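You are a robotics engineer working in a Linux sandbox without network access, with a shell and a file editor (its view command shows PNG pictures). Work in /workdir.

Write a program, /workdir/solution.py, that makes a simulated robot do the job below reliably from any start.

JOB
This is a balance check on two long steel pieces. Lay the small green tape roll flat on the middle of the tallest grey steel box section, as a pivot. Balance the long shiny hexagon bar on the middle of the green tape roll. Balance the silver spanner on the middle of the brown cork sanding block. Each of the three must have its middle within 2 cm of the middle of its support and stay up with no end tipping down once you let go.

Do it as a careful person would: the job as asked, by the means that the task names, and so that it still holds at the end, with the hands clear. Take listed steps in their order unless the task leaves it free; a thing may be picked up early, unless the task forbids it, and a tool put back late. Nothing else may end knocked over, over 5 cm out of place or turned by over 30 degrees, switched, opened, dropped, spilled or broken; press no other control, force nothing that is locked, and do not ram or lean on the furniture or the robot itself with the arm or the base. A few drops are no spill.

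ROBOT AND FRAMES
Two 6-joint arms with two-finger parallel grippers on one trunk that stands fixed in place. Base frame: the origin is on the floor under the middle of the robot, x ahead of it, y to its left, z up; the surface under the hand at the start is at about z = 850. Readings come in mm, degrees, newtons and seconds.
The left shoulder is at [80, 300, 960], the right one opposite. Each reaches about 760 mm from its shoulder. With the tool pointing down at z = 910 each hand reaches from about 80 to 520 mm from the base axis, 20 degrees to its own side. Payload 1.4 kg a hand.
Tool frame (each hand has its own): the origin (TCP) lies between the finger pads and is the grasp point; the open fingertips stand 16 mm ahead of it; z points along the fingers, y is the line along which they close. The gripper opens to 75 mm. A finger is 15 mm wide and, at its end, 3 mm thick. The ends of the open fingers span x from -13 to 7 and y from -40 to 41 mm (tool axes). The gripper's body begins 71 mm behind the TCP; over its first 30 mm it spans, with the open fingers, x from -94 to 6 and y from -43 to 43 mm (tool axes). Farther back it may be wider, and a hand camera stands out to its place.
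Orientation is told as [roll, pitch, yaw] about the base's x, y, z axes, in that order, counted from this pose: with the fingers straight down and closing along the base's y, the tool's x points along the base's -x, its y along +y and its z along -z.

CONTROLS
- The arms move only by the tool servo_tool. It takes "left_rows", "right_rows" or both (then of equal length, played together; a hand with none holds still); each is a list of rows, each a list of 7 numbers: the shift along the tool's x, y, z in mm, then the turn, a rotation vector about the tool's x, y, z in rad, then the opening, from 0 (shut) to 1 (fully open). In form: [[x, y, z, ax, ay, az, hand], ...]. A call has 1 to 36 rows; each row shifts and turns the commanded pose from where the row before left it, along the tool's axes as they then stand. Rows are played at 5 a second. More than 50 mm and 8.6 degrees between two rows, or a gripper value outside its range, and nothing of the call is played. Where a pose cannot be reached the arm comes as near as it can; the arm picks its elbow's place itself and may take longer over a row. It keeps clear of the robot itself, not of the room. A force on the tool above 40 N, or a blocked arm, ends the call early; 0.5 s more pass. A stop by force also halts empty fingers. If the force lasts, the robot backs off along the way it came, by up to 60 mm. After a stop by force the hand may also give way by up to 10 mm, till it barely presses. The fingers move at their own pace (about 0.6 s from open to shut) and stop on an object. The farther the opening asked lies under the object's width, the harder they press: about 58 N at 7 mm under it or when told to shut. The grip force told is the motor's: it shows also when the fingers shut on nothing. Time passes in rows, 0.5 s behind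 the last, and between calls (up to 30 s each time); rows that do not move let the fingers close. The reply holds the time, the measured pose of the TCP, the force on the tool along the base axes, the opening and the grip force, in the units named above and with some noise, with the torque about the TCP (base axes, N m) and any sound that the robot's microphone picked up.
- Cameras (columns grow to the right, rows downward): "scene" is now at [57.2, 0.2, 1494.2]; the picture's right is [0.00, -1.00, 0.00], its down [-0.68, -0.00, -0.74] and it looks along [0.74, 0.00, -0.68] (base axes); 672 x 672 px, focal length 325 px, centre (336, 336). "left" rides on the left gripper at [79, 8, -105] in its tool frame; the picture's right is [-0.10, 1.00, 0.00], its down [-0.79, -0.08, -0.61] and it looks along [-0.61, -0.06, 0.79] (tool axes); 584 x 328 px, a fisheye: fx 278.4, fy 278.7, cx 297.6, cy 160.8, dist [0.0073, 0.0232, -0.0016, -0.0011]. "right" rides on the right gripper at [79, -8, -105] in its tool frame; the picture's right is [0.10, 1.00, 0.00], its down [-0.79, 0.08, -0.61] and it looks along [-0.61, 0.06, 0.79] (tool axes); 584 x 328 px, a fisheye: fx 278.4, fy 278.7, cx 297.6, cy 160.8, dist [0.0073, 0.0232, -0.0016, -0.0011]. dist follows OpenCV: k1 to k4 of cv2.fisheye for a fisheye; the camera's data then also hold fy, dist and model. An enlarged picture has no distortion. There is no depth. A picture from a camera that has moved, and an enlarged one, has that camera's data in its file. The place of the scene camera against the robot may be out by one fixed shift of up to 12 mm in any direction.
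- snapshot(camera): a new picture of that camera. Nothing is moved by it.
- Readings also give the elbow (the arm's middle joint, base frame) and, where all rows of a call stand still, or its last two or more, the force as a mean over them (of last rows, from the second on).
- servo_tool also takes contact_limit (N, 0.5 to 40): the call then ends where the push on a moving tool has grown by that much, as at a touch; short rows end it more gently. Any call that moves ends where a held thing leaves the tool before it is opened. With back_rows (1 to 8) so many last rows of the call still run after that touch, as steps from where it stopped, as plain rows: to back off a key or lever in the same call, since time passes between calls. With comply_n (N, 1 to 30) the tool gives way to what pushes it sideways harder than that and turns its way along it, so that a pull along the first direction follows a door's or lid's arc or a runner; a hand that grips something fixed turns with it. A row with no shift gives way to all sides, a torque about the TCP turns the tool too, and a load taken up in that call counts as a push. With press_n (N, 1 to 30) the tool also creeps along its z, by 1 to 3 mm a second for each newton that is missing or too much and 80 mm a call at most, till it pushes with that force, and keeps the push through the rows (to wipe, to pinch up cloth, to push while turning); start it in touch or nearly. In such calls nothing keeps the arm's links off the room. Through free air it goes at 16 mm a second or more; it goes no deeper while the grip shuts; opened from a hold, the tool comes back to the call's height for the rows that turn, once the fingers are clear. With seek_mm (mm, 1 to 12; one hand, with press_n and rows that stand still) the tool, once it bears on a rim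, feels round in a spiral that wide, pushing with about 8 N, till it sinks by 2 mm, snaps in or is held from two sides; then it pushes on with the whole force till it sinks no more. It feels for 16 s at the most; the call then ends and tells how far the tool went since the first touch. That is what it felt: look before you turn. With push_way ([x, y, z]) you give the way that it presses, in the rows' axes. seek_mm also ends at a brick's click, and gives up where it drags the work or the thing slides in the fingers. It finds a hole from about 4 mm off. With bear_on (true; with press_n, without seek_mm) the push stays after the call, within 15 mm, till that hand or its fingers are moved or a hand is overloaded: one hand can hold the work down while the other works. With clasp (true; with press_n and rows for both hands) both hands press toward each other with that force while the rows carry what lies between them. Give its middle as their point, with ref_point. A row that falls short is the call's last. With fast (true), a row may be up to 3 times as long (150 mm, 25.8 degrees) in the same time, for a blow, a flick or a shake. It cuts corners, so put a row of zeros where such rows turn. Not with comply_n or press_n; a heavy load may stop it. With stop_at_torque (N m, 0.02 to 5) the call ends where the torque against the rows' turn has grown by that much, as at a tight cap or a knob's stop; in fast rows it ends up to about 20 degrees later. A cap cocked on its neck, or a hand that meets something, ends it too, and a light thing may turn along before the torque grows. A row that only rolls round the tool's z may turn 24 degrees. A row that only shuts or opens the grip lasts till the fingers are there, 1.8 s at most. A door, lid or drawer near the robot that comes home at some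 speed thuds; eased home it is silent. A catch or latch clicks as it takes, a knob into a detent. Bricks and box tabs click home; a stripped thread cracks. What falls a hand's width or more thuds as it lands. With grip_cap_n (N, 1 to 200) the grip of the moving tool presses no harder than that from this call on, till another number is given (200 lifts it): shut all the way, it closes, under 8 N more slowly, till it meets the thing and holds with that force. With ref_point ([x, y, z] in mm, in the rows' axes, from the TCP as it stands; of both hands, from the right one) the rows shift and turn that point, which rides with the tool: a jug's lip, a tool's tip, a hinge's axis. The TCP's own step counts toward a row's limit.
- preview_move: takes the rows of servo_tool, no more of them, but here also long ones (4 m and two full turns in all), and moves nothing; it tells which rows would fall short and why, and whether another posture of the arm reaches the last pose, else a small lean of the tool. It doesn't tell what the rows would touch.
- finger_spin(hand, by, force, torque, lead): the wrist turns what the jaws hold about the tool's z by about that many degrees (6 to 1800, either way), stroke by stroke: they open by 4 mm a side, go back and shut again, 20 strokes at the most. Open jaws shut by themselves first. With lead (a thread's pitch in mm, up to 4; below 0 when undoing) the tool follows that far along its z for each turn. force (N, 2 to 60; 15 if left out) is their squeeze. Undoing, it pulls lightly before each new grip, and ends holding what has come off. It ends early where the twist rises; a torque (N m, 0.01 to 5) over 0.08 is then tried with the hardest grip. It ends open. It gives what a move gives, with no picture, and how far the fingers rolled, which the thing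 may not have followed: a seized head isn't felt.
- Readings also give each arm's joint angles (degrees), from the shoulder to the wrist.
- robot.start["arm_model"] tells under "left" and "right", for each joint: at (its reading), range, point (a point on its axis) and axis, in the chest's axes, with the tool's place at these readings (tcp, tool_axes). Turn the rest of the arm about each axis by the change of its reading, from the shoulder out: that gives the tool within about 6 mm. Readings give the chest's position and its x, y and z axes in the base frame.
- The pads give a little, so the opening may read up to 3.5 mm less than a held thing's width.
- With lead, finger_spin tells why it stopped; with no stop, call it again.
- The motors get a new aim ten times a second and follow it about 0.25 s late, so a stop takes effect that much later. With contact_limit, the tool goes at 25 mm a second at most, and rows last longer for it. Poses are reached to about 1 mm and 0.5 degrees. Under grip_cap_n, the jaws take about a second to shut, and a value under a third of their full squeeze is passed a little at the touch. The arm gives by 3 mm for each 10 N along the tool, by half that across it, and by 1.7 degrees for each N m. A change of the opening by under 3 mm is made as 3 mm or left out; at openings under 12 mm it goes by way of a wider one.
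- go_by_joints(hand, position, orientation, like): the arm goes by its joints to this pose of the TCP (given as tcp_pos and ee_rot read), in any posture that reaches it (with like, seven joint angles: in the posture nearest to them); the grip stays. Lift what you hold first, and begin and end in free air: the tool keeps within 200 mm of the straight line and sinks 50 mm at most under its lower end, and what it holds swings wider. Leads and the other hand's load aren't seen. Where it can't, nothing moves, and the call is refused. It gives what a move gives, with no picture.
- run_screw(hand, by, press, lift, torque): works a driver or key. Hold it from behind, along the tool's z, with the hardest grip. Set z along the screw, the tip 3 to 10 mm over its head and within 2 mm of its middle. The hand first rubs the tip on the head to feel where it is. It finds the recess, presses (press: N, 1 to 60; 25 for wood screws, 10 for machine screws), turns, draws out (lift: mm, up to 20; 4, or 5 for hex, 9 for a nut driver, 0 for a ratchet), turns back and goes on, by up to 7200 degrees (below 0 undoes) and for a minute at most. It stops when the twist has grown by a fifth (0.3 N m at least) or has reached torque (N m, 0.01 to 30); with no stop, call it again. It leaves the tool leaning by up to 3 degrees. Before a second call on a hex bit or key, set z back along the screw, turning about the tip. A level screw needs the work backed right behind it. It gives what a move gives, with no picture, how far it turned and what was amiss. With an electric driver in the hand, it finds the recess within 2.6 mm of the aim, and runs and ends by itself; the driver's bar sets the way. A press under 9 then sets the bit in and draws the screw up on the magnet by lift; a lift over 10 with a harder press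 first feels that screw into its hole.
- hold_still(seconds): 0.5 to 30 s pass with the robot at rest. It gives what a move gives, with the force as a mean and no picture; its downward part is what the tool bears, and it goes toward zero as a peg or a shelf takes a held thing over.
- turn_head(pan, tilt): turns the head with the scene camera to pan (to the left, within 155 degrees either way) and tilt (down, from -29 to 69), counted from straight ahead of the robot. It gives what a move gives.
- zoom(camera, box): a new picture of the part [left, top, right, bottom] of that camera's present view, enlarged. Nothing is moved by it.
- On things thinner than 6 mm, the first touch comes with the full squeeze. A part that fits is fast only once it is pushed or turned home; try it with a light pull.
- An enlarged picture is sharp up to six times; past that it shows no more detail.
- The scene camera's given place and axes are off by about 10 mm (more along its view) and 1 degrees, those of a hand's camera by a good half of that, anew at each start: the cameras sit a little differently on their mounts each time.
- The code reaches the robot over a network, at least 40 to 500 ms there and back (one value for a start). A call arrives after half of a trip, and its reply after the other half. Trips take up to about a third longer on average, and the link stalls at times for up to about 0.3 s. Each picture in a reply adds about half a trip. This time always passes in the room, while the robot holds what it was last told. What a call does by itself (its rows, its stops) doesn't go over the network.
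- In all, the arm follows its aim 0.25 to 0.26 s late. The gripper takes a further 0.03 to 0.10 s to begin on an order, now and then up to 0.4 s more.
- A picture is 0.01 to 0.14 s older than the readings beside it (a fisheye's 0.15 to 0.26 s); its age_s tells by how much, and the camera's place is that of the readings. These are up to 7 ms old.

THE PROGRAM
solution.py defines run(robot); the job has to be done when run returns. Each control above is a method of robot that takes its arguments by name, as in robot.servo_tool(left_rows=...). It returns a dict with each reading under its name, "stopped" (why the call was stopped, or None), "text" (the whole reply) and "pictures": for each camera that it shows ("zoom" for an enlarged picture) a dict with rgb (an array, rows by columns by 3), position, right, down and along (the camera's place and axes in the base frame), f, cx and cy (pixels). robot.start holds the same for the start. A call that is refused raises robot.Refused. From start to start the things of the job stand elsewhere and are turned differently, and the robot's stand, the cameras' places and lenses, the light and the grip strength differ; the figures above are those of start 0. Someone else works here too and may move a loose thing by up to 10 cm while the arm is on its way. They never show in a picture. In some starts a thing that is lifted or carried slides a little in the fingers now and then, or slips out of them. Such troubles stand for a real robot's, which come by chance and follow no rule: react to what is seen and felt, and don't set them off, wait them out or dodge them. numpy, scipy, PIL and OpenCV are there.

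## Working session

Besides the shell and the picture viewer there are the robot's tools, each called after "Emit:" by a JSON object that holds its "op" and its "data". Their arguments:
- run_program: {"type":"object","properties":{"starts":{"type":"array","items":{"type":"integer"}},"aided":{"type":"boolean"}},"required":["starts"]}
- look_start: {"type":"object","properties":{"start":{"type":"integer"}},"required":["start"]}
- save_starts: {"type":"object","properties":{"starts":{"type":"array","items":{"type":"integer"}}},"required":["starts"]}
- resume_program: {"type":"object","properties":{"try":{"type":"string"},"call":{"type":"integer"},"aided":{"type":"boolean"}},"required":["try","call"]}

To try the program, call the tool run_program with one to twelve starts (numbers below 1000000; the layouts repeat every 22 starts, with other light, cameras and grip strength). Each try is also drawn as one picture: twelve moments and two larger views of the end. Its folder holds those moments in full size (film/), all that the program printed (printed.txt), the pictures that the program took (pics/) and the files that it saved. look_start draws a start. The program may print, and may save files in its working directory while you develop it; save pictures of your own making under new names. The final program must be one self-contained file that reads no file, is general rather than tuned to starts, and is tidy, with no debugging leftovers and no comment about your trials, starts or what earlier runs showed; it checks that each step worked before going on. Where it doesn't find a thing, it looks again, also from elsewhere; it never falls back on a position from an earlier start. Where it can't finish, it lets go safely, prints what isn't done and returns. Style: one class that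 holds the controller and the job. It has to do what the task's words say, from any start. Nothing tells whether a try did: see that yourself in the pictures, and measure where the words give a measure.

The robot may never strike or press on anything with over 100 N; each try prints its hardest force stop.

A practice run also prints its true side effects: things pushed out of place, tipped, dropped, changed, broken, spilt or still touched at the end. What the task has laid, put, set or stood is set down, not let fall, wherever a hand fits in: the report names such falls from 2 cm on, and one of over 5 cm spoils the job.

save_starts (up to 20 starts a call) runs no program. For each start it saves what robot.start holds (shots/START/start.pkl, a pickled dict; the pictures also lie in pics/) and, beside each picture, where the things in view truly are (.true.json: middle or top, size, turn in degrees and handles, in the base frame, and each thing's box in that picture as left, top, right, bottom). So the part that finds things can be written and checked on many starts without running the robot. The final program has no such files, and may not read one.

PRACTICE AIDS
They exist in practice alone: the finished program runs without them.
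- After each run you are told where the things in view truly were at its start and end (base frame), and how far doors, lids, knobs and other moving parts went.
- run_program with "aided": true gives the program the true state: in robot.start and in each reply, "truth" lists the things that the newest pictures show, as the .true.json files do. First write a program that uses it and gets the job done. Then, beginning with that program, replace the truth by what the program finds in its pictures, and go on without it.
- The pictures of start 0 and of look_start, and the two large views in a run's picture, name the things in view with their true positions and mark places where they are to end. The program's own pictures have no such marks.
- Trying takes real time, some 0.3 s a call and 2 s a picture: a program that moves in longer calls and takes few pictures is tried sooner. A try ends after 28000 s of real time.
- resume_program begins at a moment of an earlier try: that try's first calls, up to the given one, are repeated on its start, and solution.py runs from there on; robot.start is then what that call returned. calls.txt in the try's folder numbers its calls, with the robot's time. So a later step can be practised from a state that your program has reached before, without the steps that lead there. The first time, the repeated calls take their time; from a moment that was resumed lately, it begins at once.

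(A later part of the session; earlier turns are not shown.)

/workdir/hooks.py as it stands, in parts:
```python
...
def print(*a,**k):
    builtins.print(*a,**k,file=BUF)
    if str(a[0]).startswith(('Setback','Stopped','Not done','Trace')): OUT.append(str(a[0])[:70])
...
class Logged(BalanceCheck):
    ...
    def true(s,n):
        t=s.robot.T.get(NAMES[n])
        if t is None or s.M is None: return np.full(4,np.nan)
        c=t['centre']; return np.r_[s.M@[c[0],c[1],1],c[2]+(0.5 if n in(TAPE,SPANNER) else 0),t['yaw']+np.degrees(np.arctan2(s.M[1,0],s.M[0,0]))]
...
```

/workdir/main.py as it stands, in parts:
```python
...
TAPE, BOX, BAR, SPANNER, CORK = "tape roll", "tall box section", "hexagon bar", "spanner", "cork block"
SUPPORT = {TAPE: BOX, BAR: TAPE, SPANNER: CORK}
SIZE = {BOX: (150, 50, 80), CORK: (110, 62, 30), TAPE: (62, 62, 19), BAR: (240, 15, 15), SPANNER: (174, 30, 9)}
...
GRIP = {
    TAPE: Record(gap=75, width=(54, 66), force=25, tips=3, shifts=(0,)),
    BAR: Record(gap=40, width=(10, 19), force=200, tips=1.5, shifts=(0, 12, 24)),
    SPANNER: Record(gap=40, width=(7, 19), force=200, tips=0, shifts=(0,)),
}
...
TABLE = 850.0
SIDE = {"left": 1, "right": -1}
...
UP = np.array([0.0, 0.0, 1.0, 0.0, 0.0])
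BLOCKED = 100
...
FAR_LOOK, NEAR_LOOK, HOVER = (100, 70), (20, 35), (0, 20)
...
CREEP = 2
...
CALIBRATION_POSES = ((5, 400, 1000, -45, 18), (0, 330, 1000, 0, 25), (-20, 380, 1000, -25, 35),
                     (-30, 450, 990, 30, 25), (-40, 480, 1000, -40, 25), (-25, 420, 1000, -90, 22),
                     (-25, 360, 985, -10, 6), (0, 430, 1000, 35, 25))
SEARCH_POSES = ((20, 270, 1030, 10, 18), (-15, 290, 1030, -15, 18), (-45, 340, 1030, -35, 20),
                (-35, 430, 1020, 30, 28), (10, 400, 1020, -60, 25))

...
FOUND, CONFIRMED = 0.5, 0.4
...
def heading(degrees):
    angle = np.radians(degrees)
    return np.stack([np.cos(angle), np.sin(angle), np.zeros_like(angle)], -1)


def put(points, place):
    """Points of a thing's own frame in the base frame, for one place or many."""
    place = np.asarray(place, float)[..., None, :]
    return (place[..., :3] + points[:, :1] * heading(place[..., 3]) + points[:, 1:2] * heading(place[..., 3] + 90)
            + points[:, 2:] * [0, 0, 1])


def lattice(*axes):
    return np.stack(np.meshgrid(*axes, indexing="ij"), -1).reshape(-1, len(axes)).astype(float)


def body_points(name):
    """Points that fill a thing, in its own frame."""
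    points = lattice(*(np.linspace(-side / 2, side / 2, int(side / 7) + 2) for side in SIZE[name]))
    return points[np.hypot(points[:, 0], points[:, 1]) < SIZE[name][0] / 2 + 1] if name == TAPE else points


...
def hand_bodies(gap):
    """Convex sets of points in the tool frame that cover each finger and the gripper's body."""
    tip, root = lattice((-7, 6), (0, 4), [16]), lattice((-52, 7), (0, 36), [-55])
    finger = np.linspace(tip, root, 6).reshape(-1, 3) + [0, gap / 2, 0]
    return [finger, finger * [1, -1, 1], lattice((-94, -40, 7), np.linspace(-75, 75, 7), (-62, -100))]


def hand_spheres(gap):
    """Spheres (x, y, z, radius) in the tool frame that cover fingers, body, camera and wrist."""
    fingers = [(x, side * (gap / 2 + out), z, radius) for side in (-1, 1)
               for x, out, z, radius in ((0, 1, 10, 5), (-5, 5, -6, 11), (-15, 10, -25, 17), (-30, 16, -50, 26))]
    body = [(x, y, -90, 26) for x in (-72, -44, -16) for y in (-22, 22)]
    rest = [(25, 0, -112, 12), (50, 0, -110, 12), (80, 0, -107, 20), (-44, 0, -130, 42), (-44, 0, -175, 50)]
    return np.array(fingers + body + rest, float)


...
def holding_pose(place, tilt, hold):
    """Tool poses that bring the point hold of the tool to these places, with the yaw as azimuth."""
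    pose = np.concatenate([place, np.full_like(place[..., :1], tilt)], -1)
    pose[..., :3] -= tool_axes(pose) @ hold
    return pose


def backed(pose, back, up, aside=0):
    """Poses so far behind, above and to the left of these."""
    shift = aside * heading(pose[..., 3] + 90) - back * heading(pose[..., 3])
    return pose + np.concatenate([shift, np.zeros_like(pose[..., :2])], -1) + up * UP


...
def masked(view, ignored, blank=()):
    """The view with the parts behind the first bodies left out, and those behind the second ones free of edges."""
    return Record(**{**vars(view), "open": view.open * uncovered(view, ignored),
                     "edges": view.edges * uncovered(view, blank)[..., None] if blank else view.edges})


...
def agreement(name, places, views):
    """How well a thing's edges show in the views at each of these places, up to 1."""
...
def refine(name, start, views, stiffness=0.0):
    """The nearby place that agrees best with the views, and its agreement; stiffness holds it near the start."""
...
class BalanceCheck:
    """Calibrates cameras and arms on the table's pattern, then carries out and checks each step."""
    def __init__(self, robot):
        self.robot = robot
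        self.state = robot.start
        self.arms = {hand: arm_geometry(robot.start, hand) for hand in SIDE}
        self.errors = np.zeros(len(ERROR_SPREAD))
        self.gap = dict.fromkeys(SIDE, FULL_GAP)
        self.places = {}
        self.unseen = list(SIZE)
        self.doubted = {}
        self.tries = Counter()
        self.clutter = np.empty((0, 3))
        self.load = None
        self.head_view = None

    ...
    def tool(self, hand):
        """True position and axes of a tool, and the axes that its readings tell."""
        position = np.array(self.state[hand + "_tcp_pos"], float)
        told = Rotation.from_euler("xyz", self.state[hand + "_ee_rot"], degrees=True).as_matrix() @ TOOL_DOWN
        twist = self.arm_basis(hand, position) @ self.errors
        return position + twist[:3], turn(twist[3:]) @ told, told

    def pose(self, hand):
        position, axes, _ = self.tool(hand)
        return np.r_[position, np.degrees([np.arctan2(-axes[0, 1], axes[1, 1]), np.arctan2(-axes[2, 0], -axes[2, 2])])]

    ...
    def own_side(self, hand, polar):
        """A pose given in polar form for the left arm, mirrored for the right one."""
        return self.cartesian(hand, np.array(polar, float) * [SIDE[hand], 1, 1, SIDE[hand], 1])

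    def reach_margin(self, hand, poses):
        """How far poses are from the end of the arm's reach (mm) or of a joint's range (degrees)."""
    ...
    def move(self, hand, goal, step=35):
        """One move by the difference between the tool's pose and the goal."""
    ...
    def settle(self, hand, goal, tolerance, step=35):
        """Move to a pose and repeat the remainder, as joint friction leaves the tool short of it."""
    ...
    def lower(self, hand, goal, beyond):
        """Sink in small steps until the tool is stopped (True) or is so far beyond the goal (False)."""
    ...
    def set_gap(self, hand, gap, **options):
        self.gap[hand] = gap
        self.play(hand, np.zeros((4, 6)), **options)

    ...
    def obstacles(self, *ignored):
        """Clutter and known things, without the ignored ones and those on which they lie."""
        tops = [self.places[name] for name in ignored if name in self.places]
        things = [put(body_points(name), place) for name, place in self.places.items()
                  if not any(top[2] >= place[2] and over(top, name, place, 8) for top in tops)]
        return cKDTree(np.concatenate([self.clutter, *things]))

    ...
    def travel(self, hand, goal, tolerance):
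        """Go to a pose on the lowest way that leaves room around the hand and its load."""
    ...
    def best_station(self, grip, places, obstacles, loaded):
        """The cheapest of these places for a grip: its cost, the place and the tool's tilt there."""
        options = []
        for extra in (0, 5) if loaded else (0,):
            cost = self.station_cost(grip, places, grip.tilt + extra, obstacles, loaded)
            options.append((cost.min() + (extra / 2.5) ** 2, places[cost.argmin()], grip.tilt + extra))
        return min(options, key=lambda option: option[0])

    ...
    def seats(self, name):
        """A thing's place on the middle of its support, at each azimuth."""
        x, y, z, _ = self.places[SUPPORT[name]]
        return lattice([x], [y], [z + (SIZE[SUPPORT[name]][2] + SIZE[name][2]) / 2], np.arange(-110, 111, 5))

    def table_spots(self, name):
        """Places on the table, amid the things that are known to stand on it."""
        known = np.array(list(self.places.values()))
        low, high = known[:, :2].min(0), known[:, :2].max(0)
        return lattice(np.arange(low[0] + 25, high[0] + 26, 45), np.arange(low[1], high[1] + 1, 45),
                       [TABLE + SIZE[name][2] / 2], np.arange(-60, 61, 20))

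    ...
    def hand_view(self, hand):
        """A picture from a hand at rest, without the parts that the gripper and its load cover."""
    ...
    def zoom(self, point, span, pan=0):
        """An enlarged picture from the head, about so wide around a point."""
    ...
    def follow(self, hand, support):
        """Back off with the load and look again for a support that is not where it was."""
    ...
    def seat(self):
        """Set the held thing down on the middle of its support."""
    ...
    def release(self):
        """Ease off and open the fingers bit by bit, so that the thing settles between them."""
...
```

```bash
cd /workdir && sed -n 800,1100p main.py; cat hooks.py; cat scen_a.py; cat scen_data.py; cat dev_rest.py
```

```text
                pairs = match_patches(texture(picture), pattern, part & seen & steep, reach, step)
                links.append([(view, (points - origin) @ rotation)
                              for view, points in zip((views[0], front[0]), pairs.transpose(1, 0, 2))
                              for origin, rotation in [twist_at(view, self.errors)]])
            self.errors, held = solve_errors(links, self.errors, scales)
        return held

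    # ------------------------------------------------------------ looking for things

    def judge(self, name, place, views):
        """The best score of a thing near a place, and that place.

        What other things hide does not count. What its own supports hide counts against the place,
        as a thing on top of them would show along the same lines of sight.
        """
        eye, supports = views[0].eye, (SUPPORT.get(name), SUPPORT.get(SUPPORT.get(name)))
        ignored, blank = [], []
        for other, at in self.places.items():
            if other != name and at[2] > place[2] and np.linalg.norm(at[:3] - eye) < np.linalg.norm(place[:3] - eye):
                (blank if other in supports else ignored).append(put(body_points(other), at))
        views = [masked(view, ignored, blank) for view in views]
        place, score = refine(name, place, views)
        return score - off_colour(name, place, views), place

    def find(self, name, views):
        """Search the views for a thing on the table or on its support, and note where it is."""
        support = SUPPORT.get(name)
        places = candidates(name, views, (550, 0, TABLE + SIZE[name][2] / 2), (240, 700))
        places = places[np.min([self.polar(hand, places)[:, 1] for hand in SIDE], 0) < 730]
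        if support in self.places:
            base = self.places[support]
            upper = candidates(name, views, self.seats(name)[0], (80, 80))
            places = np.r_[upper[over(upper, support, base, 8)][:2], places[~over(places, support, base, 0)]]
        found = [self.judge(name, place, views) for place in places[:20]]
        if name in self.places:
            score, place = self.judge(name, self.places[name], views)
            found.append((score + FOUND - CONFIRMED, place))
        score, place = max(found, key=lambda guess: guess[0], default=(0, None))
        if score > FOUND:
            self.places[name] = place
        return score > FOUND

    def viewpoints(self):
        """Views of the table: from the head twice, then from several poses of each hand."""
        yield self.table_views()
        yield self.table_views()
        for hand in SIDE:
            for polar in SEARCH_POSES:
                self.travel(hand, self.own_side(hand, polar), 20)
                yield [self.hand_view(hand)]
            self.park(hand)

    def survey(self):
        """Find every thing anew, with the hands clear before and after."""
        for hand in SIDE:
            self.park(hand)
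        self.unseen = list(SIZE)
        for views in self.viewpoints():
            self.unseen = [name for name in self.unseen if not self.find(name, views)]
            if not self.unseen:
                break
        for hand in SIDE:
            self.park(hand)

    def confirm(self, hand, name):
        """Whether a hand's camera sees a thing where it is expected; its place is then made more exact."""
        views, expected = [self.hand_view(hand)], self.places[name]
        place, score = refine(name, expected, views, stiffness=0.002)
        slid = place + np.outer(np.r_[-110:-25:2, 26:110:2], np.r_[heading(place[3]), 0])
        if score > max(CONFIRMED, agreement(name, slid, views).max() - 0.08):
            ahead, shift = np.r_[heading(self.pose(hand)[3]), 0], place - expected
            self.places[name] = expected + 0.8 * shift - 0.45 * (shift @ ahead) * ahead
            return True
        if name in self.doubted and np.linalg.norm((self.doubted[name] - expected)[:3]) < 8:
            return True
        self.doubted[name] = expected
        return False

    def follow(self, hand, support):
        """Back off with the load and look again for a support that is not where it was."""
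        start = self.pose(hand)
        for aside in (0, 70, -70):
            self.travel(hand, backed(start, 70, 45, aside), 15)
            for views in (self.table_views(), [self.hand_view(hand)]):
                if all(self.find(name, views) for name in (SUPPORT.get(support), support) if name):
                    return support not in SUPPORT or self.miss(support) < ACCEPTED
        return False

    # ------------------------------------------------------------ taking and leaving

    def take(self, grip, azimuth):
        """Pick a thing up, checking its place with the hand's camera on the way in."""
        hand, name = grip.hand, grip.name
        offset = azimuth - self.places[name][3]

        def work():
            return holding_pose(self.places[name] + [0, 0, 0, offset], grip.tilt, grip.hold)

        self.gap[hand] = GRIP[name].gap
        for go, station, tolerance in ((self.travel, FAR_LOOK, 15), (self.settle, NEAR_LOOK, 8)):
            go(hand, backed(work(), *station), tolerance)
            if not self.confirm(hand, name):
                raise RuntimeError(f"the {name} is no longer where it was")
        self.settle(hand, backed(work(), *HOVER), 3, step=10)
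        self.lower(hand, work(), 0 if GRIP[name].tips else 6)
        if self.pose(hand)[2] > work()[2] + 7:
            raise RuntimeError(f"the fingers did not get down beside the {name}")
        self.set_gap(hand, 0, grip_cap_n=GRIP[name].force)
        if not self.holds(hand, name):
            raise RuntimeError(f"the fingers did not close on the {name}")
        position, axes, _ = self.tool(hand)
        hold = (self.places.pop(name)[:3] - position) @ axes * [1, 0, 1]
        self.load = Record(hand=hand, name=name, tilt=grip.tilt, hold=hold, offset=offset)
        self.lift(hand)

    def seat(self):
        """Set the held thing down on the middle of its support."""
        load, hand, support = self.load, self.load.hand, SUPPORT[self.load.name]
        for _ in range(3):
            cost, place, tilt = self.best_station(load, self.seats(load.name), self.obstacles(support), True)
            if cost > BLOCKED:
                break
            self.travel(hand, backed(holding_pose(place, tilt, load.hold), *NEAR_LOOK), 8)
            if self.confirm(hand, support):
                return self.set_down(np.r_[self.seats(load.name)[0, :3], place[3]], tilt)
            if not self.follow(hand, support):
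                break
        raise RuntimeError(f"the {load.name} cannot be brought to the {support}")

    def set_aside(self, spot=None):
        """Set the held thing down on the table: on this spot, or else on the freest one."""
        load, hand = self.load, self.load.hand
        spots = self.table_spots(load.name) if spot is None else spot[None]
        _, place, tilt = self.best_station(load, spots, self.obstacles(), True)
        self.travel(hand, holding_pose(place, tilt, load.hold) + 35 * UP, 8)
        self.set_down(place, tilt)

    def set_down(self, place, tilt):
        """Lower the load onto a place until it is borne, then let go."""
        load, hand = self.load, self.load.hand
        work = backed(holding_pose(place, tilt, load.hold), CREEP, 0)
        self.settle(hand, backed(work, *HOVER), 3, step=10)
        if not self.lower(hand, work, 10) or self.pose(hand)[2] > work[2] + 16:
            raise RuntimeError(f"the {load.name} did not come to rest at the height of its seat")
        position, axes, _ = self.tool(hand)
        left_at = np.r_[(position + axes @ load.hold)[:2], place[2], place[3] - load.offset]
        self.release()
        self.places[load.name] = left_at

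    def release(self):
        """Ease off and open the fingers bit by bit, so that the thing settles between them."""
        hand, widest = self.load.hand, GRIP[self.load.name].gap
        self.move(hand, self.pose(hand) + 4 * UP)
        self.load, width = None, self.state[hand + "_opening"]
        for extra in (1, 4.5, 8):
            self.set_gap(hand, min(width + extra, widest))
        self.move(hand, self.pose(hand) + 8 * UP, step=4)
        self.set_gap(hand, widest)

    # ------------------------------------------------------------ the job

    def miss(self, name):
        """How far a thing's middle is from its seat on its support."""
        if name in self.unseen or SUPPORT[name] in self.unseen:
            return np.inf
        return np.linalg.norm((self.places[name] - self.seats(name)[0])[:3])

    def next_move(self):
        """The thing to move next and whether it goes to its seat; None if nothing more can be done."""
        for name, support in SUPPORT.items():
            covered = name == TAPE and self.miss(BAR) < SIZE[TAPE][0] / 2
            limit = ACCEPTED if covered or self.tries[name] > 2 else CENTRED
            ready = support not in SUPPORT or self.miss(support) < ACCEPTED
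            if ready and limit < self.miss(name) < np.inf and self.tries[name] < TRIES:
                return (BAR, False) if covered else (name, True)
        return None

    def transfer(self, name, seated):
        """Bring a thing to its seat, or to a spot of the table from which it goes on later."""
        self.tries[name] += 1
        grip, azimuth, spot = self.plan(name, seated)
        self.take(grip, azimuth)
        if spot is None:
            self.seat()
        else:
            self.set_aside(spot)

    def prepare(self):
        """Calibrate, find the things, and keep as clutter only what is none of them."""
        for higher in (0, 15, 30):
            if self.calibrate(higher):
                break
        else:
            raise RuntimeError("the cameras could not be matched with the table")
        self.survey()
        for name, place in self.places.items():
            self.clutter = self.clutter[cKDTree(put(body_points(name), place)).query(self.clutter)[0] > 25]

    def work(self):
        """Move things until a look at the table shows nothing more to do."""
        self.prepare()
        for turn_number in range(3 * TRIES):
            try:
                if self.load:
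                    self.set_aside()
                if turn_number:
                    self.survey()
                move = self.next_move()
                if move is None:
                    return
                self.unseen.append(move[0])
                self.transfer(*move)
            except (RuntimeError, self.robot.Refused) as setback:
                print(f"Setback: {setback}.")

    def let_go(self):
        """Put down whatever is still held, right where it is, and clear the hands."""
        if self.load:
            pose = self.pose(self.load.hand)
            self.lower(self.load.hand, pose * (1 - UP) + TABLE * UP, 0)
            self.release()
        for hand in SIDE:
            self.park(hand)

    def run(self):
        for part in (self.work, self.let_go):
            try:
                part()
            except (RuntimeError, self.robot.Refused) as trouble:
                print(f"Stopped: {trouble}.")
        for name, support in SUPPORT.items():
            if self.miss(name) < ACCEPTED:
                print(f"The {name} lies on the {support}, {self.miss(name):.0f} mm from its middle.")
            else:
                print(f"Not done: the {name} was not seen to lie on the middle of the {support}.")


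def run(robot):
    BalanceCheck(robot).run()

import pickle, time, traceback, builtins, io
NAMES={TAPE:'insulating tape',BOX:'tall box section',BAR:'hexagon bar',SPANNER:'spanner',CORK:'sanding block'}
BUF=io.StringIO(); OUT=[]
def print(*a,**k):
    builtins.print(*a,**k,file=BUF)
    if str(a[0]).startswith(('Setback','Stopped','Not done','Trace')): OUT.append(str(a[0])[:70])
class Spy:
    def __init__(s,robot):
        s.r=robot; s.log=[('start',{},robot.start)]; s.start=robot.start; s.Refused=robot.Refused; s.tag=''; s.T={}; s.note(robot.start)
    def note(s,rep):
        for t in rep.get('truth') or []: s.T[t['name']]=t
    def __getattr__(s,n):
        def call(**k):
            rep=getattr(s.r,n)(**k); s.note(rep); s.log.append((n,dict(k,tag=s.tag),{a:b for a,b in rep.items() if a!='pictures'})); return rep
        return call
def gauge(picture):
    g=blur(cv2.cvtColor(picture,cv2.COLOR_RGB2GRAY).astype(np.float32),1); T=np.ones((41,41),np.float32); cv2.circle(T,(20,20),14,0,-1)
    r=cv2.matchTemplate(g,T,cv2.TM_CCOEFF_NORMED); pk=np.argwhere((r==cv2.dilate(r,np.ones((31,31))))&(r>0.75))+20+MAP_CORNER
    pk=pk[(pk[:,0]<960)&(pk[:,0]>560)]; tr=np.round(pk/50)*50
    return cv2.estimateAffinePartial2D(tr.astype(np.float32),pk.astype(np.float32),ransacReprojThreshold=2)[0]
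_refine=refine; LAST=[]
def refine(*a,**k):
    r=_refine(*a,**k); LAST.append(r); return r
def slim(v): return {k:(x.astype(bool) if k=='open' else x) for k,x in vars(v).items() if k!='edges'}
class Logged(BalanceCheck):
    M=None
    def true(s,n):
        t=s.robot.T.get(NAMES[n])
        if t is None or s.M is None: return np.full(4,np.nan)
        c=t['centre']; return np.r_[s.M@[c[0],c[1],1],c[2]+(0.5 if n in(TAPE,SPANNER) else 0),t['yaw']+np.degrees(np.arctan2(s.M[1,0],s.M[0,0]))]
    def keep(s,kind,name,views,hand=None):
        s.shots.append(dict(kind=kind,name=name,views=[slim(v) for v in views],hand=hand,load=s.load and vars(s.load),tool=hand and s.tool(hand),true={n:s.true(n) for n in NAMES},places=dict(s.places),call=len(s.robot.log)-1,opening=hand and s.state[hand+'_opening']))
    def hand_view(s,hand):
        s.last_view=super().hand_view(hand); return s.last_view
    def fit_errors(s,front,groups):
        pickle.dump(([slim(v) for v in front],[[slim(v) for v in g] for g in groups]),open('cal.pkl','wb'))
        r=super().fit_errors(front,groups); np.save('err.npy',s.errors); print('held',r)
        try: s.M=gauge(from_above([corrected(v,s.errors) for v in front])[0])
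        except Exception: pass
        return r
    def find(s,name,views):
        if not s.shots or s.shots[-1]['views'][0]['rgb'] is not views[0].rgb: s.keep('scene',None,views)
        LAST.clear(); r=super().find(name,views); p=s.places.get(name)
        sc=[x[1] for x in LAST if x[0] is p]; e=(p-s.true(name))[:3] if p is not None else None
        print(f'  find {name[:4]} {r} {sc[0] if sc else max([x[1] for x in LAST]):.2f} err',None if e is None else np.round(e).tolist())
        if not r or np.linalg.norm(e)>8: OUT.append(f'find {name[:4]} {r} {None if e is None else np.round(e).tolist()}')
        return r
    def confirm(s,hand,name):
        old=s.places[name]; r=super().confirm(hand,name); s.keep('hand',name,[s.last_view],hand); s.shots[-1]['places'][name]=old; p,a,_=s.tool(hand)
        print(f'   confirm {name[:4]} {r} {LAST[-1][1]:.2f} shift',np.round(s.places[name]-old,1)[:2],'err',np.round(s.places[name]-s.true(name),1)[:2],'call',len(s.robot.log)-1)
        if s.load:
            t=s.robot.T.get(NAMES[s.load.name]); d=(s.true(s.load.name)[:3]-p)-a@s.load.hold; az=s.pose(hand)[3]
            print('   inhand',s.load.name[:4],np.round([d@heading(az),d@heading(az+90),d[2]],1),t and t['tilt'],s.state[hand+'_opening'])
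        return r
    def plan(s,name,seated):
        r=super().plan(name,seated); g=r[0]; print(name,g.hand,'tilt',g.tilt,'shift',g.shift,'az',round(r[1]),'spot',r[2],'call',len(s.robot.log)-1); return r
    def lower(s,hand,goal,beyond):
        s.robot.tag='lower'; n=len(s.robot.log); r=super().lower(hand,goal,beyond); s.robot.tag=''
        print('   lower',r,np.round(s.pose(hand)-goal,1),'n',len(s.robot.log)-n,'Fz',[x[2][hand+'_contact_force'][2] for x in s.robot.log[-4:] if hand+'_contact_force' in x[2]]); return r
def run(robot):
    spy=Spy(robot); job=Logged(spy); job.shots=[]; t0=time.process_time()
    try: job.run()
    except Exception: print(traceback.format_exc())
    finally:
        spy.log[0]=('start',{},{a:b for a,b in robot.start.items() if a!='pictures'})
        pickle.dump(spy.log,open('log.pkl','wb')); pickle.dump(job.shots,open('shots.pkl','wb')); np.save('clutter.npy',job.clutter)
        print('cpu',time.process_time()-t0); open('out.txt','w').write(BUF.getvalue()); builtins.print(OUT[:8],len(OUT),[round(float(job.miss(n)),1) for n in SUPPORT])

_Logged=Logged
class Logged(_Logged):
    done=set()
    def set_down(s,place,tilt):
        n=s.load.name
        if place[2]>875 and ('off',n) not in s.done:
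            s.done.add(('off',n)); way=s.places[BOX][3] if n==TAPE else place[3]+(180 if s.state['time']*10%2<1 else 0)
            place=place+np.r_[(15 if n==TAPE else 18)*heading(way),0]; print('FORCED off-centre',n)
        return super().set_down(place,tilt)
    def seat(s):
        n=s.load.name
        if ('moved',n) not in s.done:
            s.done.add(('moved',n)); d=np.r_[70*heading(np.random.default_rng(int(s.state['time']*10)).uniform(0,360)),0]; print('FORCED belief shift',n,d.round())
            for o in (SUPPORT[n],SUPPORT.get(SUPPORT[n])):
                if o: s.places[o]=s.places[o]+d
        return super().seat()
    def follow(s,hand,support):
        r=super().follow(hand,support); print('  follow',r); OUT.append(f'follow {support[:4]} {r}'); return r

_Logged=Logged
class Logged(_Logged):
    target=None
    def both(s,kind,name,hand):
        v=s.hand_view(hand); z=s.zoom(s.places[name][:3],480); s.keep(kind,name,[v,z],hand); s.shots[-1]['elbow']=s.state[hand+'_elbow']
    def take(s,grip,az):
        s.target=grip.name; return super().take(grip,az)
    def set_gap(s,hand,gap,**k):
        if gap==0: s.both('open',s.target,hand)
        super().set_gap(hand,gap,**k)
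        if gap==0: s.both('shut',s.target,hand)
    def release(s):
        s.both('rest',SUPPORT[s.load.name],s.load.hand); super().release()
from dev import *
ims=[]
for d in sorted(glob.glob('runs/016*')):
    for s in pickle.load(open(d+'/shots.pkl','rb')):
        if s['kind']!='rest': continue
        v=s['views'][1]; v=Record(**dict(v,open=v['open'].astype(np.float32),edges=edge_field(v['rgb'])))
        hv=s['views'][0]; hv=Record(**dict(hv,open=hv['open'].astype(np.float32),edges=edge_field(hv['rgb'])))
        p,a,_=s['tool']; L=Record(**s['load']); sup=s['name']; az=np.degrees(np.arctan2(-a[0,1],a[1,1]))
        bodies=hand_bodies(s['opening'])+[lattice((0,70),(-9,9),(-104,-120)),lattice((66,98),(-16,16),(-94,-124)),lattice((-88,0),(-42,42),(-100,-240))]
        arm=[p+b@a.T for b in bodies]
        mid=p+a@L.hold; at=np.r_[mid[:2],s['places'][sup][2]+(SIZE[sup][2]+SIZE[L.name][2])/2,az-L.offset]
        if np.linalg.norm((at-s['places'][sup])[:2])>40: continue
        w=masked(v,arm); w2=masked(w,[put(body_points(L.name),at)])
        e=s['places'][sup]; sc=refine(sup,e,[w2],0.002)[1]; sh=refine(sup,e,[hv],0.002)[1]; sb=refine(sup,e,[w2,hv],0.002)[1]
        rng=np.random.default_rng(0); wrong=[e+np.r_[rng.uniform(45,100)*heading(np.float64(rng.uniform(0,360))),0] for _ in range(12)]
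        bad=np.array([[refine(sup,x,vs,0.002)[1] for vs in ([w2],[hv],[w2,hv])] for x in wrong]).max(0)
        line=f"{d[-3:]} {sup[:4]} head {sc:.2f}/{bad[0]:.2f} hand {sh:.2f}/{bad[1]:.2f} both {sb:.2f}/{bad[2]:.2f}"
        if L.name!=TAPE:
            q,score=refine(L.name,at,[w],0.002); k=np.r_[-110:111:2]; pr=agreement(L.name,q+np.outer(k,np.r_[heading(np.float64(az)),0]),[w])
            t=(s['true'][L.name]-q)[:3]@heading(np.float64(az))
            line+=f" | {L.name[:4]} {score:.2f} back {pr[k<-22].max():.2f} fwd {pr[k>22].max():.2f} peak at {k[pr.argmax()]} true {t:.0f}"
            if L.name==BAR:
                img=draw(w,BAR,q); img[w.open==0]//=2; ims.append(cv2.resize(img[140:532,140:532],(330,330)))
        print(line)
show('a',np.vstack([np.hstack(ims[:4]),np.hstack(ims[4:8])]))
```

```bash
cd /workdir && cp main.py old/main_016.py && OMP_NUM_THREADS=1 python dev_rest.py; sed -n 1,40p dev.py; ls runs | tail -15; ls shots | head -50 | tr '\n' ' '
```

```text
220 tall head 0.64/0.32 hand 0.75/0.41 both 0.68/0.33
220 tape head 0.47/0.21 hand 0.51/0.41 both 0.75/0.21 | hexa 0.61 back 0.24 fwd 0.15 peak at 0 true -2
220 cork head 0.64/0.13 hand 0.56/0.18 both 0.58/0.17 | span 0.76 back 0.35 fwd 0.07 peak at 0 true -1
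221 tall head 0.71/0.19 hand 0.51/0.30 both 0.69/0.21
221 tape head 0.79/0.14 hand 0.82/0.18 both 0.84/0.18 | hexa 0.65 back 0.36 fwd 0.22 peak at 0 true -4
221 cork head 0.71/0.15 hand 0.67/0.19 both 0.60/0.13 | span 0.76 back 0.25 fwd 0.07 peak at 0 true -1
223 tall head 0.83/0.37 hand 0.75/0.43 both 0.76/0.33
223 tape head 0.84/0.19 hand 0.71/0.21 both 0.77/0.15 | hexa 0.44 back 0.37 fwd 0.26 peak at 8 true 8
223 cork head 0.45/0.20 hand 0.72/0.31 both 0.64/0.22 | span 0.70 back 0.49 fwd 0.13 peak at 0 true 1
223 tape head 0.76/0.21 hand 0.78/0.22 both 0.81/0.13 | hexa 0.71 back 0.38 fwd 0.29 peak at 0 true 2
224 tall head 0.81/0.19 hand 0.78/0.39 both 0.76/0.17
224 tape head 0.91/0.17 hand 0.84/0.22 both 0.88/0.13 | hexa 0.78 back 0.45 fwd 0.34 peak at 0 true -2
224 cork head 0.71/0.32 hand 0.63/0.36 both 0.56/0.36 | span 0.66 back 0.19 fwd 0.04 peak at 0 true -0
226 tall head 0.79/0.36 hand 0.78/0.27 both 0.75/0.28
226 tape head 0.71/0.13 hand 0.83/0.23 both 0.79/0.12 | hexa 0.62 back 0.36 fwd 0.20 peak at 0 true -1
226 cork head 0.75/0.18 hand 0.73/0.23 both 0.65/0.19 | span 0.70 back 0.26 fwd 0.17 peak at 0 true -1
227 tall head 0.70/0.33 hand 0.59/0.40 both 0.67/0.33
227 tape head 0.87/0.22 hand 0.83/0.16 both 0.84/0.12 | hexa 0.71 back 0.44 fwd 0.28 peak at 0 true -0
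227 cork head 0.81/0.37 hand 0.75/0.37 both 0.57/0.38 | span 0.65 back 0.32 fwd 0.10 peak at 0 true 2
229 tall head 0.85/0.22 hand 0.77/0.52 both 0.75/0.37
229 tape head 0.62/0.12 hand 0.72/0.39 both 0.64/0.18 | hexa 0.63 back 0.43 fwd 0.25 peak at 0 true -2
229 cork head 0.70/0.20 hand 0.60/0.18 both 0.62/0.15 | span 0.69 back 0.35 fwd 0.12 peak at 0 true -0
230 tall head 0.79/0.41 hand 0.67/0.36 both 0.72/0.25
230 tape head 0.93/0.13 hand 0.45/0.34 both 0.85/0.16 | hexa 0.65 back 0.30 fwd 0.41 peak at 4 true 0
230 cork head 0.63/0.12 hand 0.59/0.16 both 0.55/0.11 | span 0.75 back 0.35 fwd 0.13 peak at 0 true 1
232 tall head 0.79/0.30 hand 0.65/0.23 both 0.63/0.15
232 tape head 0.57/0.14 hand 0.70/0.29 both 0.67/0.27 | hexa 0.65 back 0.51 fwd 0.39 peak at 0 true -3
232 cork head 0.68/0.18 hand 0.74/0.19 both 0.67/0.16 | span 0.78 back 0.24 fwd 0.09 peak at 0 true -1
236 tall head 0.74/0.16 hand 0.53/0.46 both 0.60/0.21
236 tape head 0.26/0.16 hand 0.35/0.25 both 0.38/0.16 | hexa 0.57 back 0.46 fwd 0.18 peak at 0 true -1
236 cork head 0.69/0.35 hand 0.82/0.40 both 0.65/0.35 | span 0.67 back 0.16 fwd 0.13 peak at 0 true -0
from main import *
import main,pickle,glob,json,time,os
from kin import truth
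NAMES={TAPE:'insulating tape',BOX:'tall box section',BAR:'hexagon bar',SPANNER:'spanner',CORK:'sanding block'}
def load(d,refit=False):
    log=pickle.load(open(d+'/log.pkl','rb')); job=BalanceCheck(Record(start=log[0][2]))
    f,g=pickle.load(open(d+'/cal.pkl','rb')); front=[Record(**v) for v in f]; groups=[[Record(**v) for v in x] for x in g]
    if refit or not os.path.exists(d+'/err.npy'):
        job.links,job.held=job.fit_errors(front,groups); np.save(d+'/err.npy',job.errors)
    job.errors=np.load(d+'/err.npy'); job.n=int(d.split('start')[-1]); job.T=truth(job.n%22)
    return job,front,groups,log
def gauge(picture):
    """affine true->map from the hole grid"""
    g=blur(cv2.cvtColor(picture,cv2.COLOR_RGB2GRAY).astype(np.float32),1); T=np.ones((41,41),np.float32); cv2.circle(T,(20,20),14,0,-1)
    r=cv2.matchTemplate(g,T,cv2.TM_CCOEFF_NORMED); pk=np.argwhere((r==cv2.dilate(r,np.ones((31,31))))&(r>0.8))+20+MAP_CORNER
    pk=pk[(pk[:,0]<960)&(pk[:,0]>560)]; tr=np.round(pk/50)*50
    M,inl=cv2.estimateAffinePartial2D(tr.astype(np.float32),pk.astype(np.float32),ransacReprojThreshold=2)
    return M,int(inl.sum())
def show(name,img): cv2.imwrite('/workdir/view/'+name+'.png',np.ascontiguousarray(img[...,::-1]))
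RUNS=sorted(glob.glob('/workdir/runs/009_*')+glob.glob('/workdir/runs/010_*'))
def shots(d):
    err=np.load(d+'/err.npy'); S=pickle.load(open(d+'/shots.pkl','rb'))
    for s in S: s['views']=[corrected(Record(**v),err) for v in s['views']]
    return S
def draw(v,name,place,col=(0,255,255),k=1,img=None,EDGES=None):
    import see
    m=see.EDGES[name]; img=cv2.resize(v.rgb,None,fx=k,fy=k,interpolation=cv2.INTER_CUBIC) if img is None else img
    P=put(m[:,:3],place); t,a,b=(put(m[:,j:j+3],place*[0,0,0,1]) for j in (3,6,9)); s=v.eye-P
    aside=np.cross(t,s); P=P+aside*m[:,12:13]/np.linalg.norm(aside,axis=1,keepdims=True)
    vis=(np.maximum((a*s).sum(1),(b*s).sum(1))>0)
    for p,w in zip(project(v,P[vis]),m[vis,13]):
        if np.abs(p).max()<5000: cv2.circle(img,tuple(((p+.5)*k-.5).round().astype(int).tolist()),1,col if w>0 else (255,0,0),-1)
    return img
def new_shots(d):
    S=pickle.load(open(d+'/shots.pkl','rb'))
    for s in S: s['views']=[Record(**dict(v,open=v['open'].astype(np.float32),edges=edge_field(v['rgb']))) for v in s['views']]
    return S
014_start206
014_start209
014_start212
014_start215
015_start215
016_start220
016_start221
016_start223
016_start224
016_start226
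016_start227
016_start229
016_start230
016_start232
016_start236
0 1 10 11 12 13 14 15 16 17 18 19 2 20 21 22 23 24 25 26 27 28 29 3 30 31 32 33 34 35 36 37 38 39 4 5 6 7 8 9 
```

```bash
cd /workdir && python - <<'EOF'
s=open('main.py').read()
def rep(a,b):
    global s
    assert s.count(a)==1,(s.count(a),a)
    s=s.replace(a,b)

rep('''def hand_spheres(gap):''','''def wrist_bodies():
    """Convex sets of points in the tool frame that cover the hand's camera, its bracket and the wrist."""
    return [lattice((66, 98), (-16, 16), (-94, -124)), lattice((0, 70), (-9, 9), (-104, -120)),
            lattice((-88, 0), (-42, 42), (-100, -240))]


def hand_spheres(gap):''')

rep('''    def confirm(self, hand, name):
        """Whether a hand's camera sees a thing where it is expected; its place is then made more exact."""
        views, expected = [self.hand_view(hand)], self.places[name]
        place, score = refine(name, expected, views, stiffness=0.002)
        slid = place + np.outer(np.r_[-110:-25:2, 26:110:2], np.r_[heading(place[3]), 0])
        if score > max(CONFIRMED, agreement(name, slid, views).max() - 0.08):
            ahead, shift = np.r_[heading(self.pose(hand)[3]), 0], place - expected
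            self.places[name] = expected + 0.8 * shift - 0.45 * (shift @ ahead) * ahead
            return True
        if name in self.doubted and np.linalg.norm((self.doubted[name] - expected)[:3]) < 8:
            return True
        self.doubted[name] = expected
        return False
''','''    def sighting(self, name, expected, views):
        """The exact place of a thing that the views show where it is expected, else None.

        A doubt that comes up again at the same place, after the thing was looked for anew, is put down to poor sight.
        """
        place, score = refine(name, expected, views, stiffness=0.002)
        slid = place + np.outer(np.r_[-110:-25:2, 26:110:2], np.r_[heading(place[3]), 0])
        if score > max(CONFIRMED, agreement(name, slid, views).max() - 0.08):
            return place
        if any(np.linalg.norm((doubt - expected)[:3]) < 8 for doubt in self.doubts[name]):
            return expected
        self.doubts[name].append(expected)
        return None

    def confirm(self, hand, name):
        """Whether a hand's camera sees a thing where it is expected; its place is then made more exact."""
        expected = self.places[name]
        place = self.sighting(name, expected, [self.hand_view(hand)])
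        if place is not None:
            ahead, shift = np.r_[heading(self.pose(hand)[3]), 0], place - expected
            self.places[name] = expected + 0.8 * shift - 0.45 * (shift @ ahead) * ahead
        return place is not None

    def confirm_seat(self, at):
        """Before letting go: whether the support is still under the load, which is to lie at this place."""
        hand, name, support = self.load.hand, self.load.name, SUPPORT[self.load.name]
        near, (position, axes, _) = self.hand_view(hand), self.tool(hand)
        bodies = hand_bodies(self.state[hand + "_opening"]) + wrist_bodies()
        far = masked(self.zoom(at[:3], 480), [position + body @ axes.T for body in bodies])
        if self.sighting(support, self.places[support], [near, masked(far, [put(body_points(name), at)])]) is None:
            return False
        if name != TAPE and self.sighting(name, at, [far]) is None:
            self.draw_up()
            raise RuntimeError(f"the {name} is not held at its middle")
        return True
''')
rep('''        self.doubted = {}
''','''        self.doubts = {name: [] for name in SIZE}
''')

rep('''        hold = (self.places.pop(name)[:3] - position) @ axes * [1, 0, 1]
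        self.load = Record(hand=hand, name=name, tilt=grip.tilt, hold=hold, offset=offset)
''','''        place = self.places.pop(name)
        self.load = Record(hand=hand, name=name, tilt=grip.tilt, hold=(place[:3] - position) @ axes * [1, 0, 1],
                           offset=offset, origin=np.r_[place[:2], TABLE + SIZE[name][2] / 2, place[3] + offset])
''')

a=s.index('    def seat(self):'); b=s.index('    def release(self):')
s=s[:a]+'''    def seat(self):
        """Set the held thing down on the middle of its support."""
        load, hand, support = self.load, self.load.hand, SUPPORT[self.load.name]
        for _ in range(4):
            cost, place, tilt = self.best_station(load, self.seats(load.name), self.obstacles(support), True)
            if cost > BLOCKED:
                break
            self.travel(hand, backed(holding_pose(place, tilt, load.hold), *NEAR_LOOK), 8)
            if self.confirm(hand, support):
                at = self.set_down(np.r_[self.seats(load.name)[0, :3], place[3]], tilt)
                if at is not None and self.confirm_seat(at):
                    return self.release(at)
                self.draw_up()
            if not self.follow(hand, support):
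                break
        raise RuntimeError(f"the {load.name} cannot be brought to the {support}")

    def set_aside(self, spot):
        """Set the held thing down on the table: on this spot if it is free, or else on the freest one."""
        load, hand = self.load, self.load.hand
        for spots in (spot[None], self.table_spots(load.name)):
            cost, place, tilt = self.best_station(load, spots, self.obstacles(), True)
            if cost < BLOCKED:
                break
        self.travel(hand, holding_pose(place, tilt, load.hold) + 35 * UP, 8)
        at = self.set_down(place, tilt)
        if at is None:
            self.clutter = np.r_[self.clutter, put(body_points(load.name), place)]
            self.draw_up()
            raise RuntimeError(f"the {load.name} did not come to rest on the table")
        self.release(at)

    def set_down(self, place, tilt):
        """Lower the load onto a place; returns where it rests, or None if it is not borne at that height."""
        load, hand = self.load, self.load.hand
        work = backed(holding_pose(place, tilt, load.hold), CREEP, 0)
        self.settle(hand, backed(work, *HOVER), 3, step=10)
        if not self.lower(hand, work, 10) or self.pose(hand)[2] > work[2] + 16:
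            return None
        position, axes, _ = self.tool(hand)
        return np.r_[(position + axes @ load.hold)[:2], place[2], place[3] - load.offset]

    def draw_up(self):
        self.settle(self.load.hand, self.pose(self.load.hand) + 45 * UP, 12, step=8)

'''+s[b:]
rep('''    def release(self):
        """Ease off and open the fingers bit by bit, so that the thing settles between them."""
        hand, widest = self.load.hand, GRIP[self.load.name].gap
        self.move(hand, self.pose(hand) + 4 * UP)
        self.load, width = None, self.state[hand + "_opening"]
''','''    def release(self, at):
        """Ease off and open the fingers bit by bit, so that the thing settles between them at this place."""
        hand, name, widest = self.load.hand, self.load.name, GRIP[self.load.name].gap
        self.move(hand, self.pose(hand) + 4 * UP)
        self.load, width = None, self.state[hand + "_opening"]
''')
rep('''        self.set_gap(hand, widest)

''','''        self.set_gap(hand, widest)
        self.places[name] = at

''')
rep('''                    self.set_aside()
''','''                    self.set_aside(self.load.origin)
''')
rep('''            self.release()
        for hand''','''            self.release(self.load.origin)
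        for hand''')
open('main.py','w').write(s)
EOF
OMP_NUM_THREADS=1 python - <<'EOF'
import pickle
from main import *
log=pickle.load(open('/workdir/runs/016_start220/log.pkl','rb')); job=BalanceCheck(Record(start=log[0][2]))
for p in SEARCH_POSES+((-35,430,1000,30,28),(10,400,1000,-60,25),(-35,410,1010,30,28),(10,380,1010,-60,25),(-35,400,1015,25,28),(10,370,1015,-55,25))+CALIBRATION_POSES:
    print(p,[round(float(job.reach_margin(h,job.own_side(h,p))),1) for h in SIDE])
EOF
```

```text
(20, 270, 1030, 10, 18) [18.1, 18.1]
(-15, 290, 1030, -15, 18) [18.7, 18.7]
(-45, 340, 1030, -35, 20) [20.2, 20.2]
(-35, 430, 1020, 30, 28) [4.2, 4.2]
(10, 400, 1020, -60, 25) [3.7, 3.7]
(-35, 430, 1000, 30, 28) [9.8, 9.8]
(10, 400, 1000, -60, 25) [8.9, 8.9]
(-35, 410, 1010, 30, 28) [9.9, 9.9]
(10, 380, 1010, -60, 25) [8.4, 8.4]
(-35, 400, 1015, 25, 28) [13.0, 13.0]
(10, 370, 1015, -55, 25) [10.7, 10.7]
(5, 400, 1000, -45, 18) [13.1, 13.1]
(0, 330, 1000, 0, 25) [33.9, 33.9]
(-20, 380, 1000, -25, 35) [47.0, 47.0]
(-30, 450, 990, 30, 25) [10.2, 10.2]
(-40, 480, 1000, -40, 25) [22.6, 22.5]
(-25, 420, 1000, -90, 22) [7.5, 7.5]
(-25, 360, 985, -10, 6) [11.3, 11.3]
(0, 430, 1000, 35, 25) [23.2, 23.1]
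```

```bash
cd /workdir && python - <<'EOF'
s=open('main.py').read()
def rep(a,b):
    global s
    assert s.count(a)==1,(s.count(a),a)
    s=s.replace(a,b)
rep("(-35, 430, 1020, 30, 28), (10, 400, 1020, -60, 25))","(-35, 400, 1012, 25, 28), (10, 370, 1012, -52, 25))")
rep('''        position, axes, _ = self.tool(hand)
        return np.r_[(position + axes @ load.hold)[:2], place[2], place[3] - load.offset]

    def draw_up(self):
''','''        return self.held_at() * [1, 1, 0, 1] + place * [0, 0, 1, 0]

    def held_at(self):
        """The place of the load."""
        position, axes, _ = self.tool(self.load.hand)
        return np.r_[position + axes @ self.load.hold, self.pose(self.load.hand)[3] - self.load.offset]

    def draw_up(self):
        """Raise the load again from where it was to be left."""
''')
rep("self.release(self.load.origin)","self.release(self.held_at())")
open('main.py','w').write(s)

h=open('hooks.py').read()
h=h.replace('''    def plan(s,name,seated):''','''    def confirm_seat(s,at):
        LAST.clear(); n=s.load.name
        try:
            r=super().confirm_seat(at)
            if not r: OUT.append(f'seat alarm {n[:4]}')
            return r
        finally: print('   seat check',n[:4],[round(float(x[1]),2) for x in LAST],'load err',np.round(at-s.true(n),1)[:2],'sup err',np.round(s.places[SUPPORT[n]]-s.true(SUPPORT[n]),1)[:2])
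    def plan(s,name,seated):''')
open('hooks.py','w').write(h)
EOF
cat > scen_b.py <<'EOF'

_Logged=Logged
class Logged(_Logged):
    """Beliefs are shifted after the last look on the way in, as if the thing had been moved then."""
    done=set(); count=0
    def confirm(s,hand,name):
        r=super().confirm(hand,name)
        if not s.load and name in (BAR,SPANNER) and ('grasp',name) not in s.done:
            s.count+=1
            if s.count==2:
                s.count=0; s.done.add(('grasp',name)); ahead=heading(s.pose(hand)[3])
                s.places[name]=s.places[name]+np.r_[(-60 if name==BAR else -40)*ahead,0]; print('FORCED grasp off',name)
        elif s.load and ('sup',name) not in s.done and (name==BOX or ('again',name) in s.done):
            s.done.add(('sup',name))
            way=heading(s.places[name][3]) if name!=TAPE else heading(s.pose(hand)[3])
            d=np.r_[(60 if name!=CORK else 45)*way*(-1 if way@heading(s.pose(hand)[3])>0 else 1),0]; print('FORCED support off',name,d.round())
            for o in (name,SUPPORT.get(name)):
                if o: s.places[o]=s.places[o]+d
        elif s.load: s.done.add(('again',name))
        return r
    def follow(s,hand,support):
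        r=super().follow(hand,support); print('  follow',r); OUT.append(f'follow {support[:4]} {r}'); return r
EOF
sed -i 's/OUT\[:8\]/OUT[:14]/' hooks.py
cat main.py hooks.py scen_b.py > solution.py && python -c "import solution"
```

```text
(no output)
```

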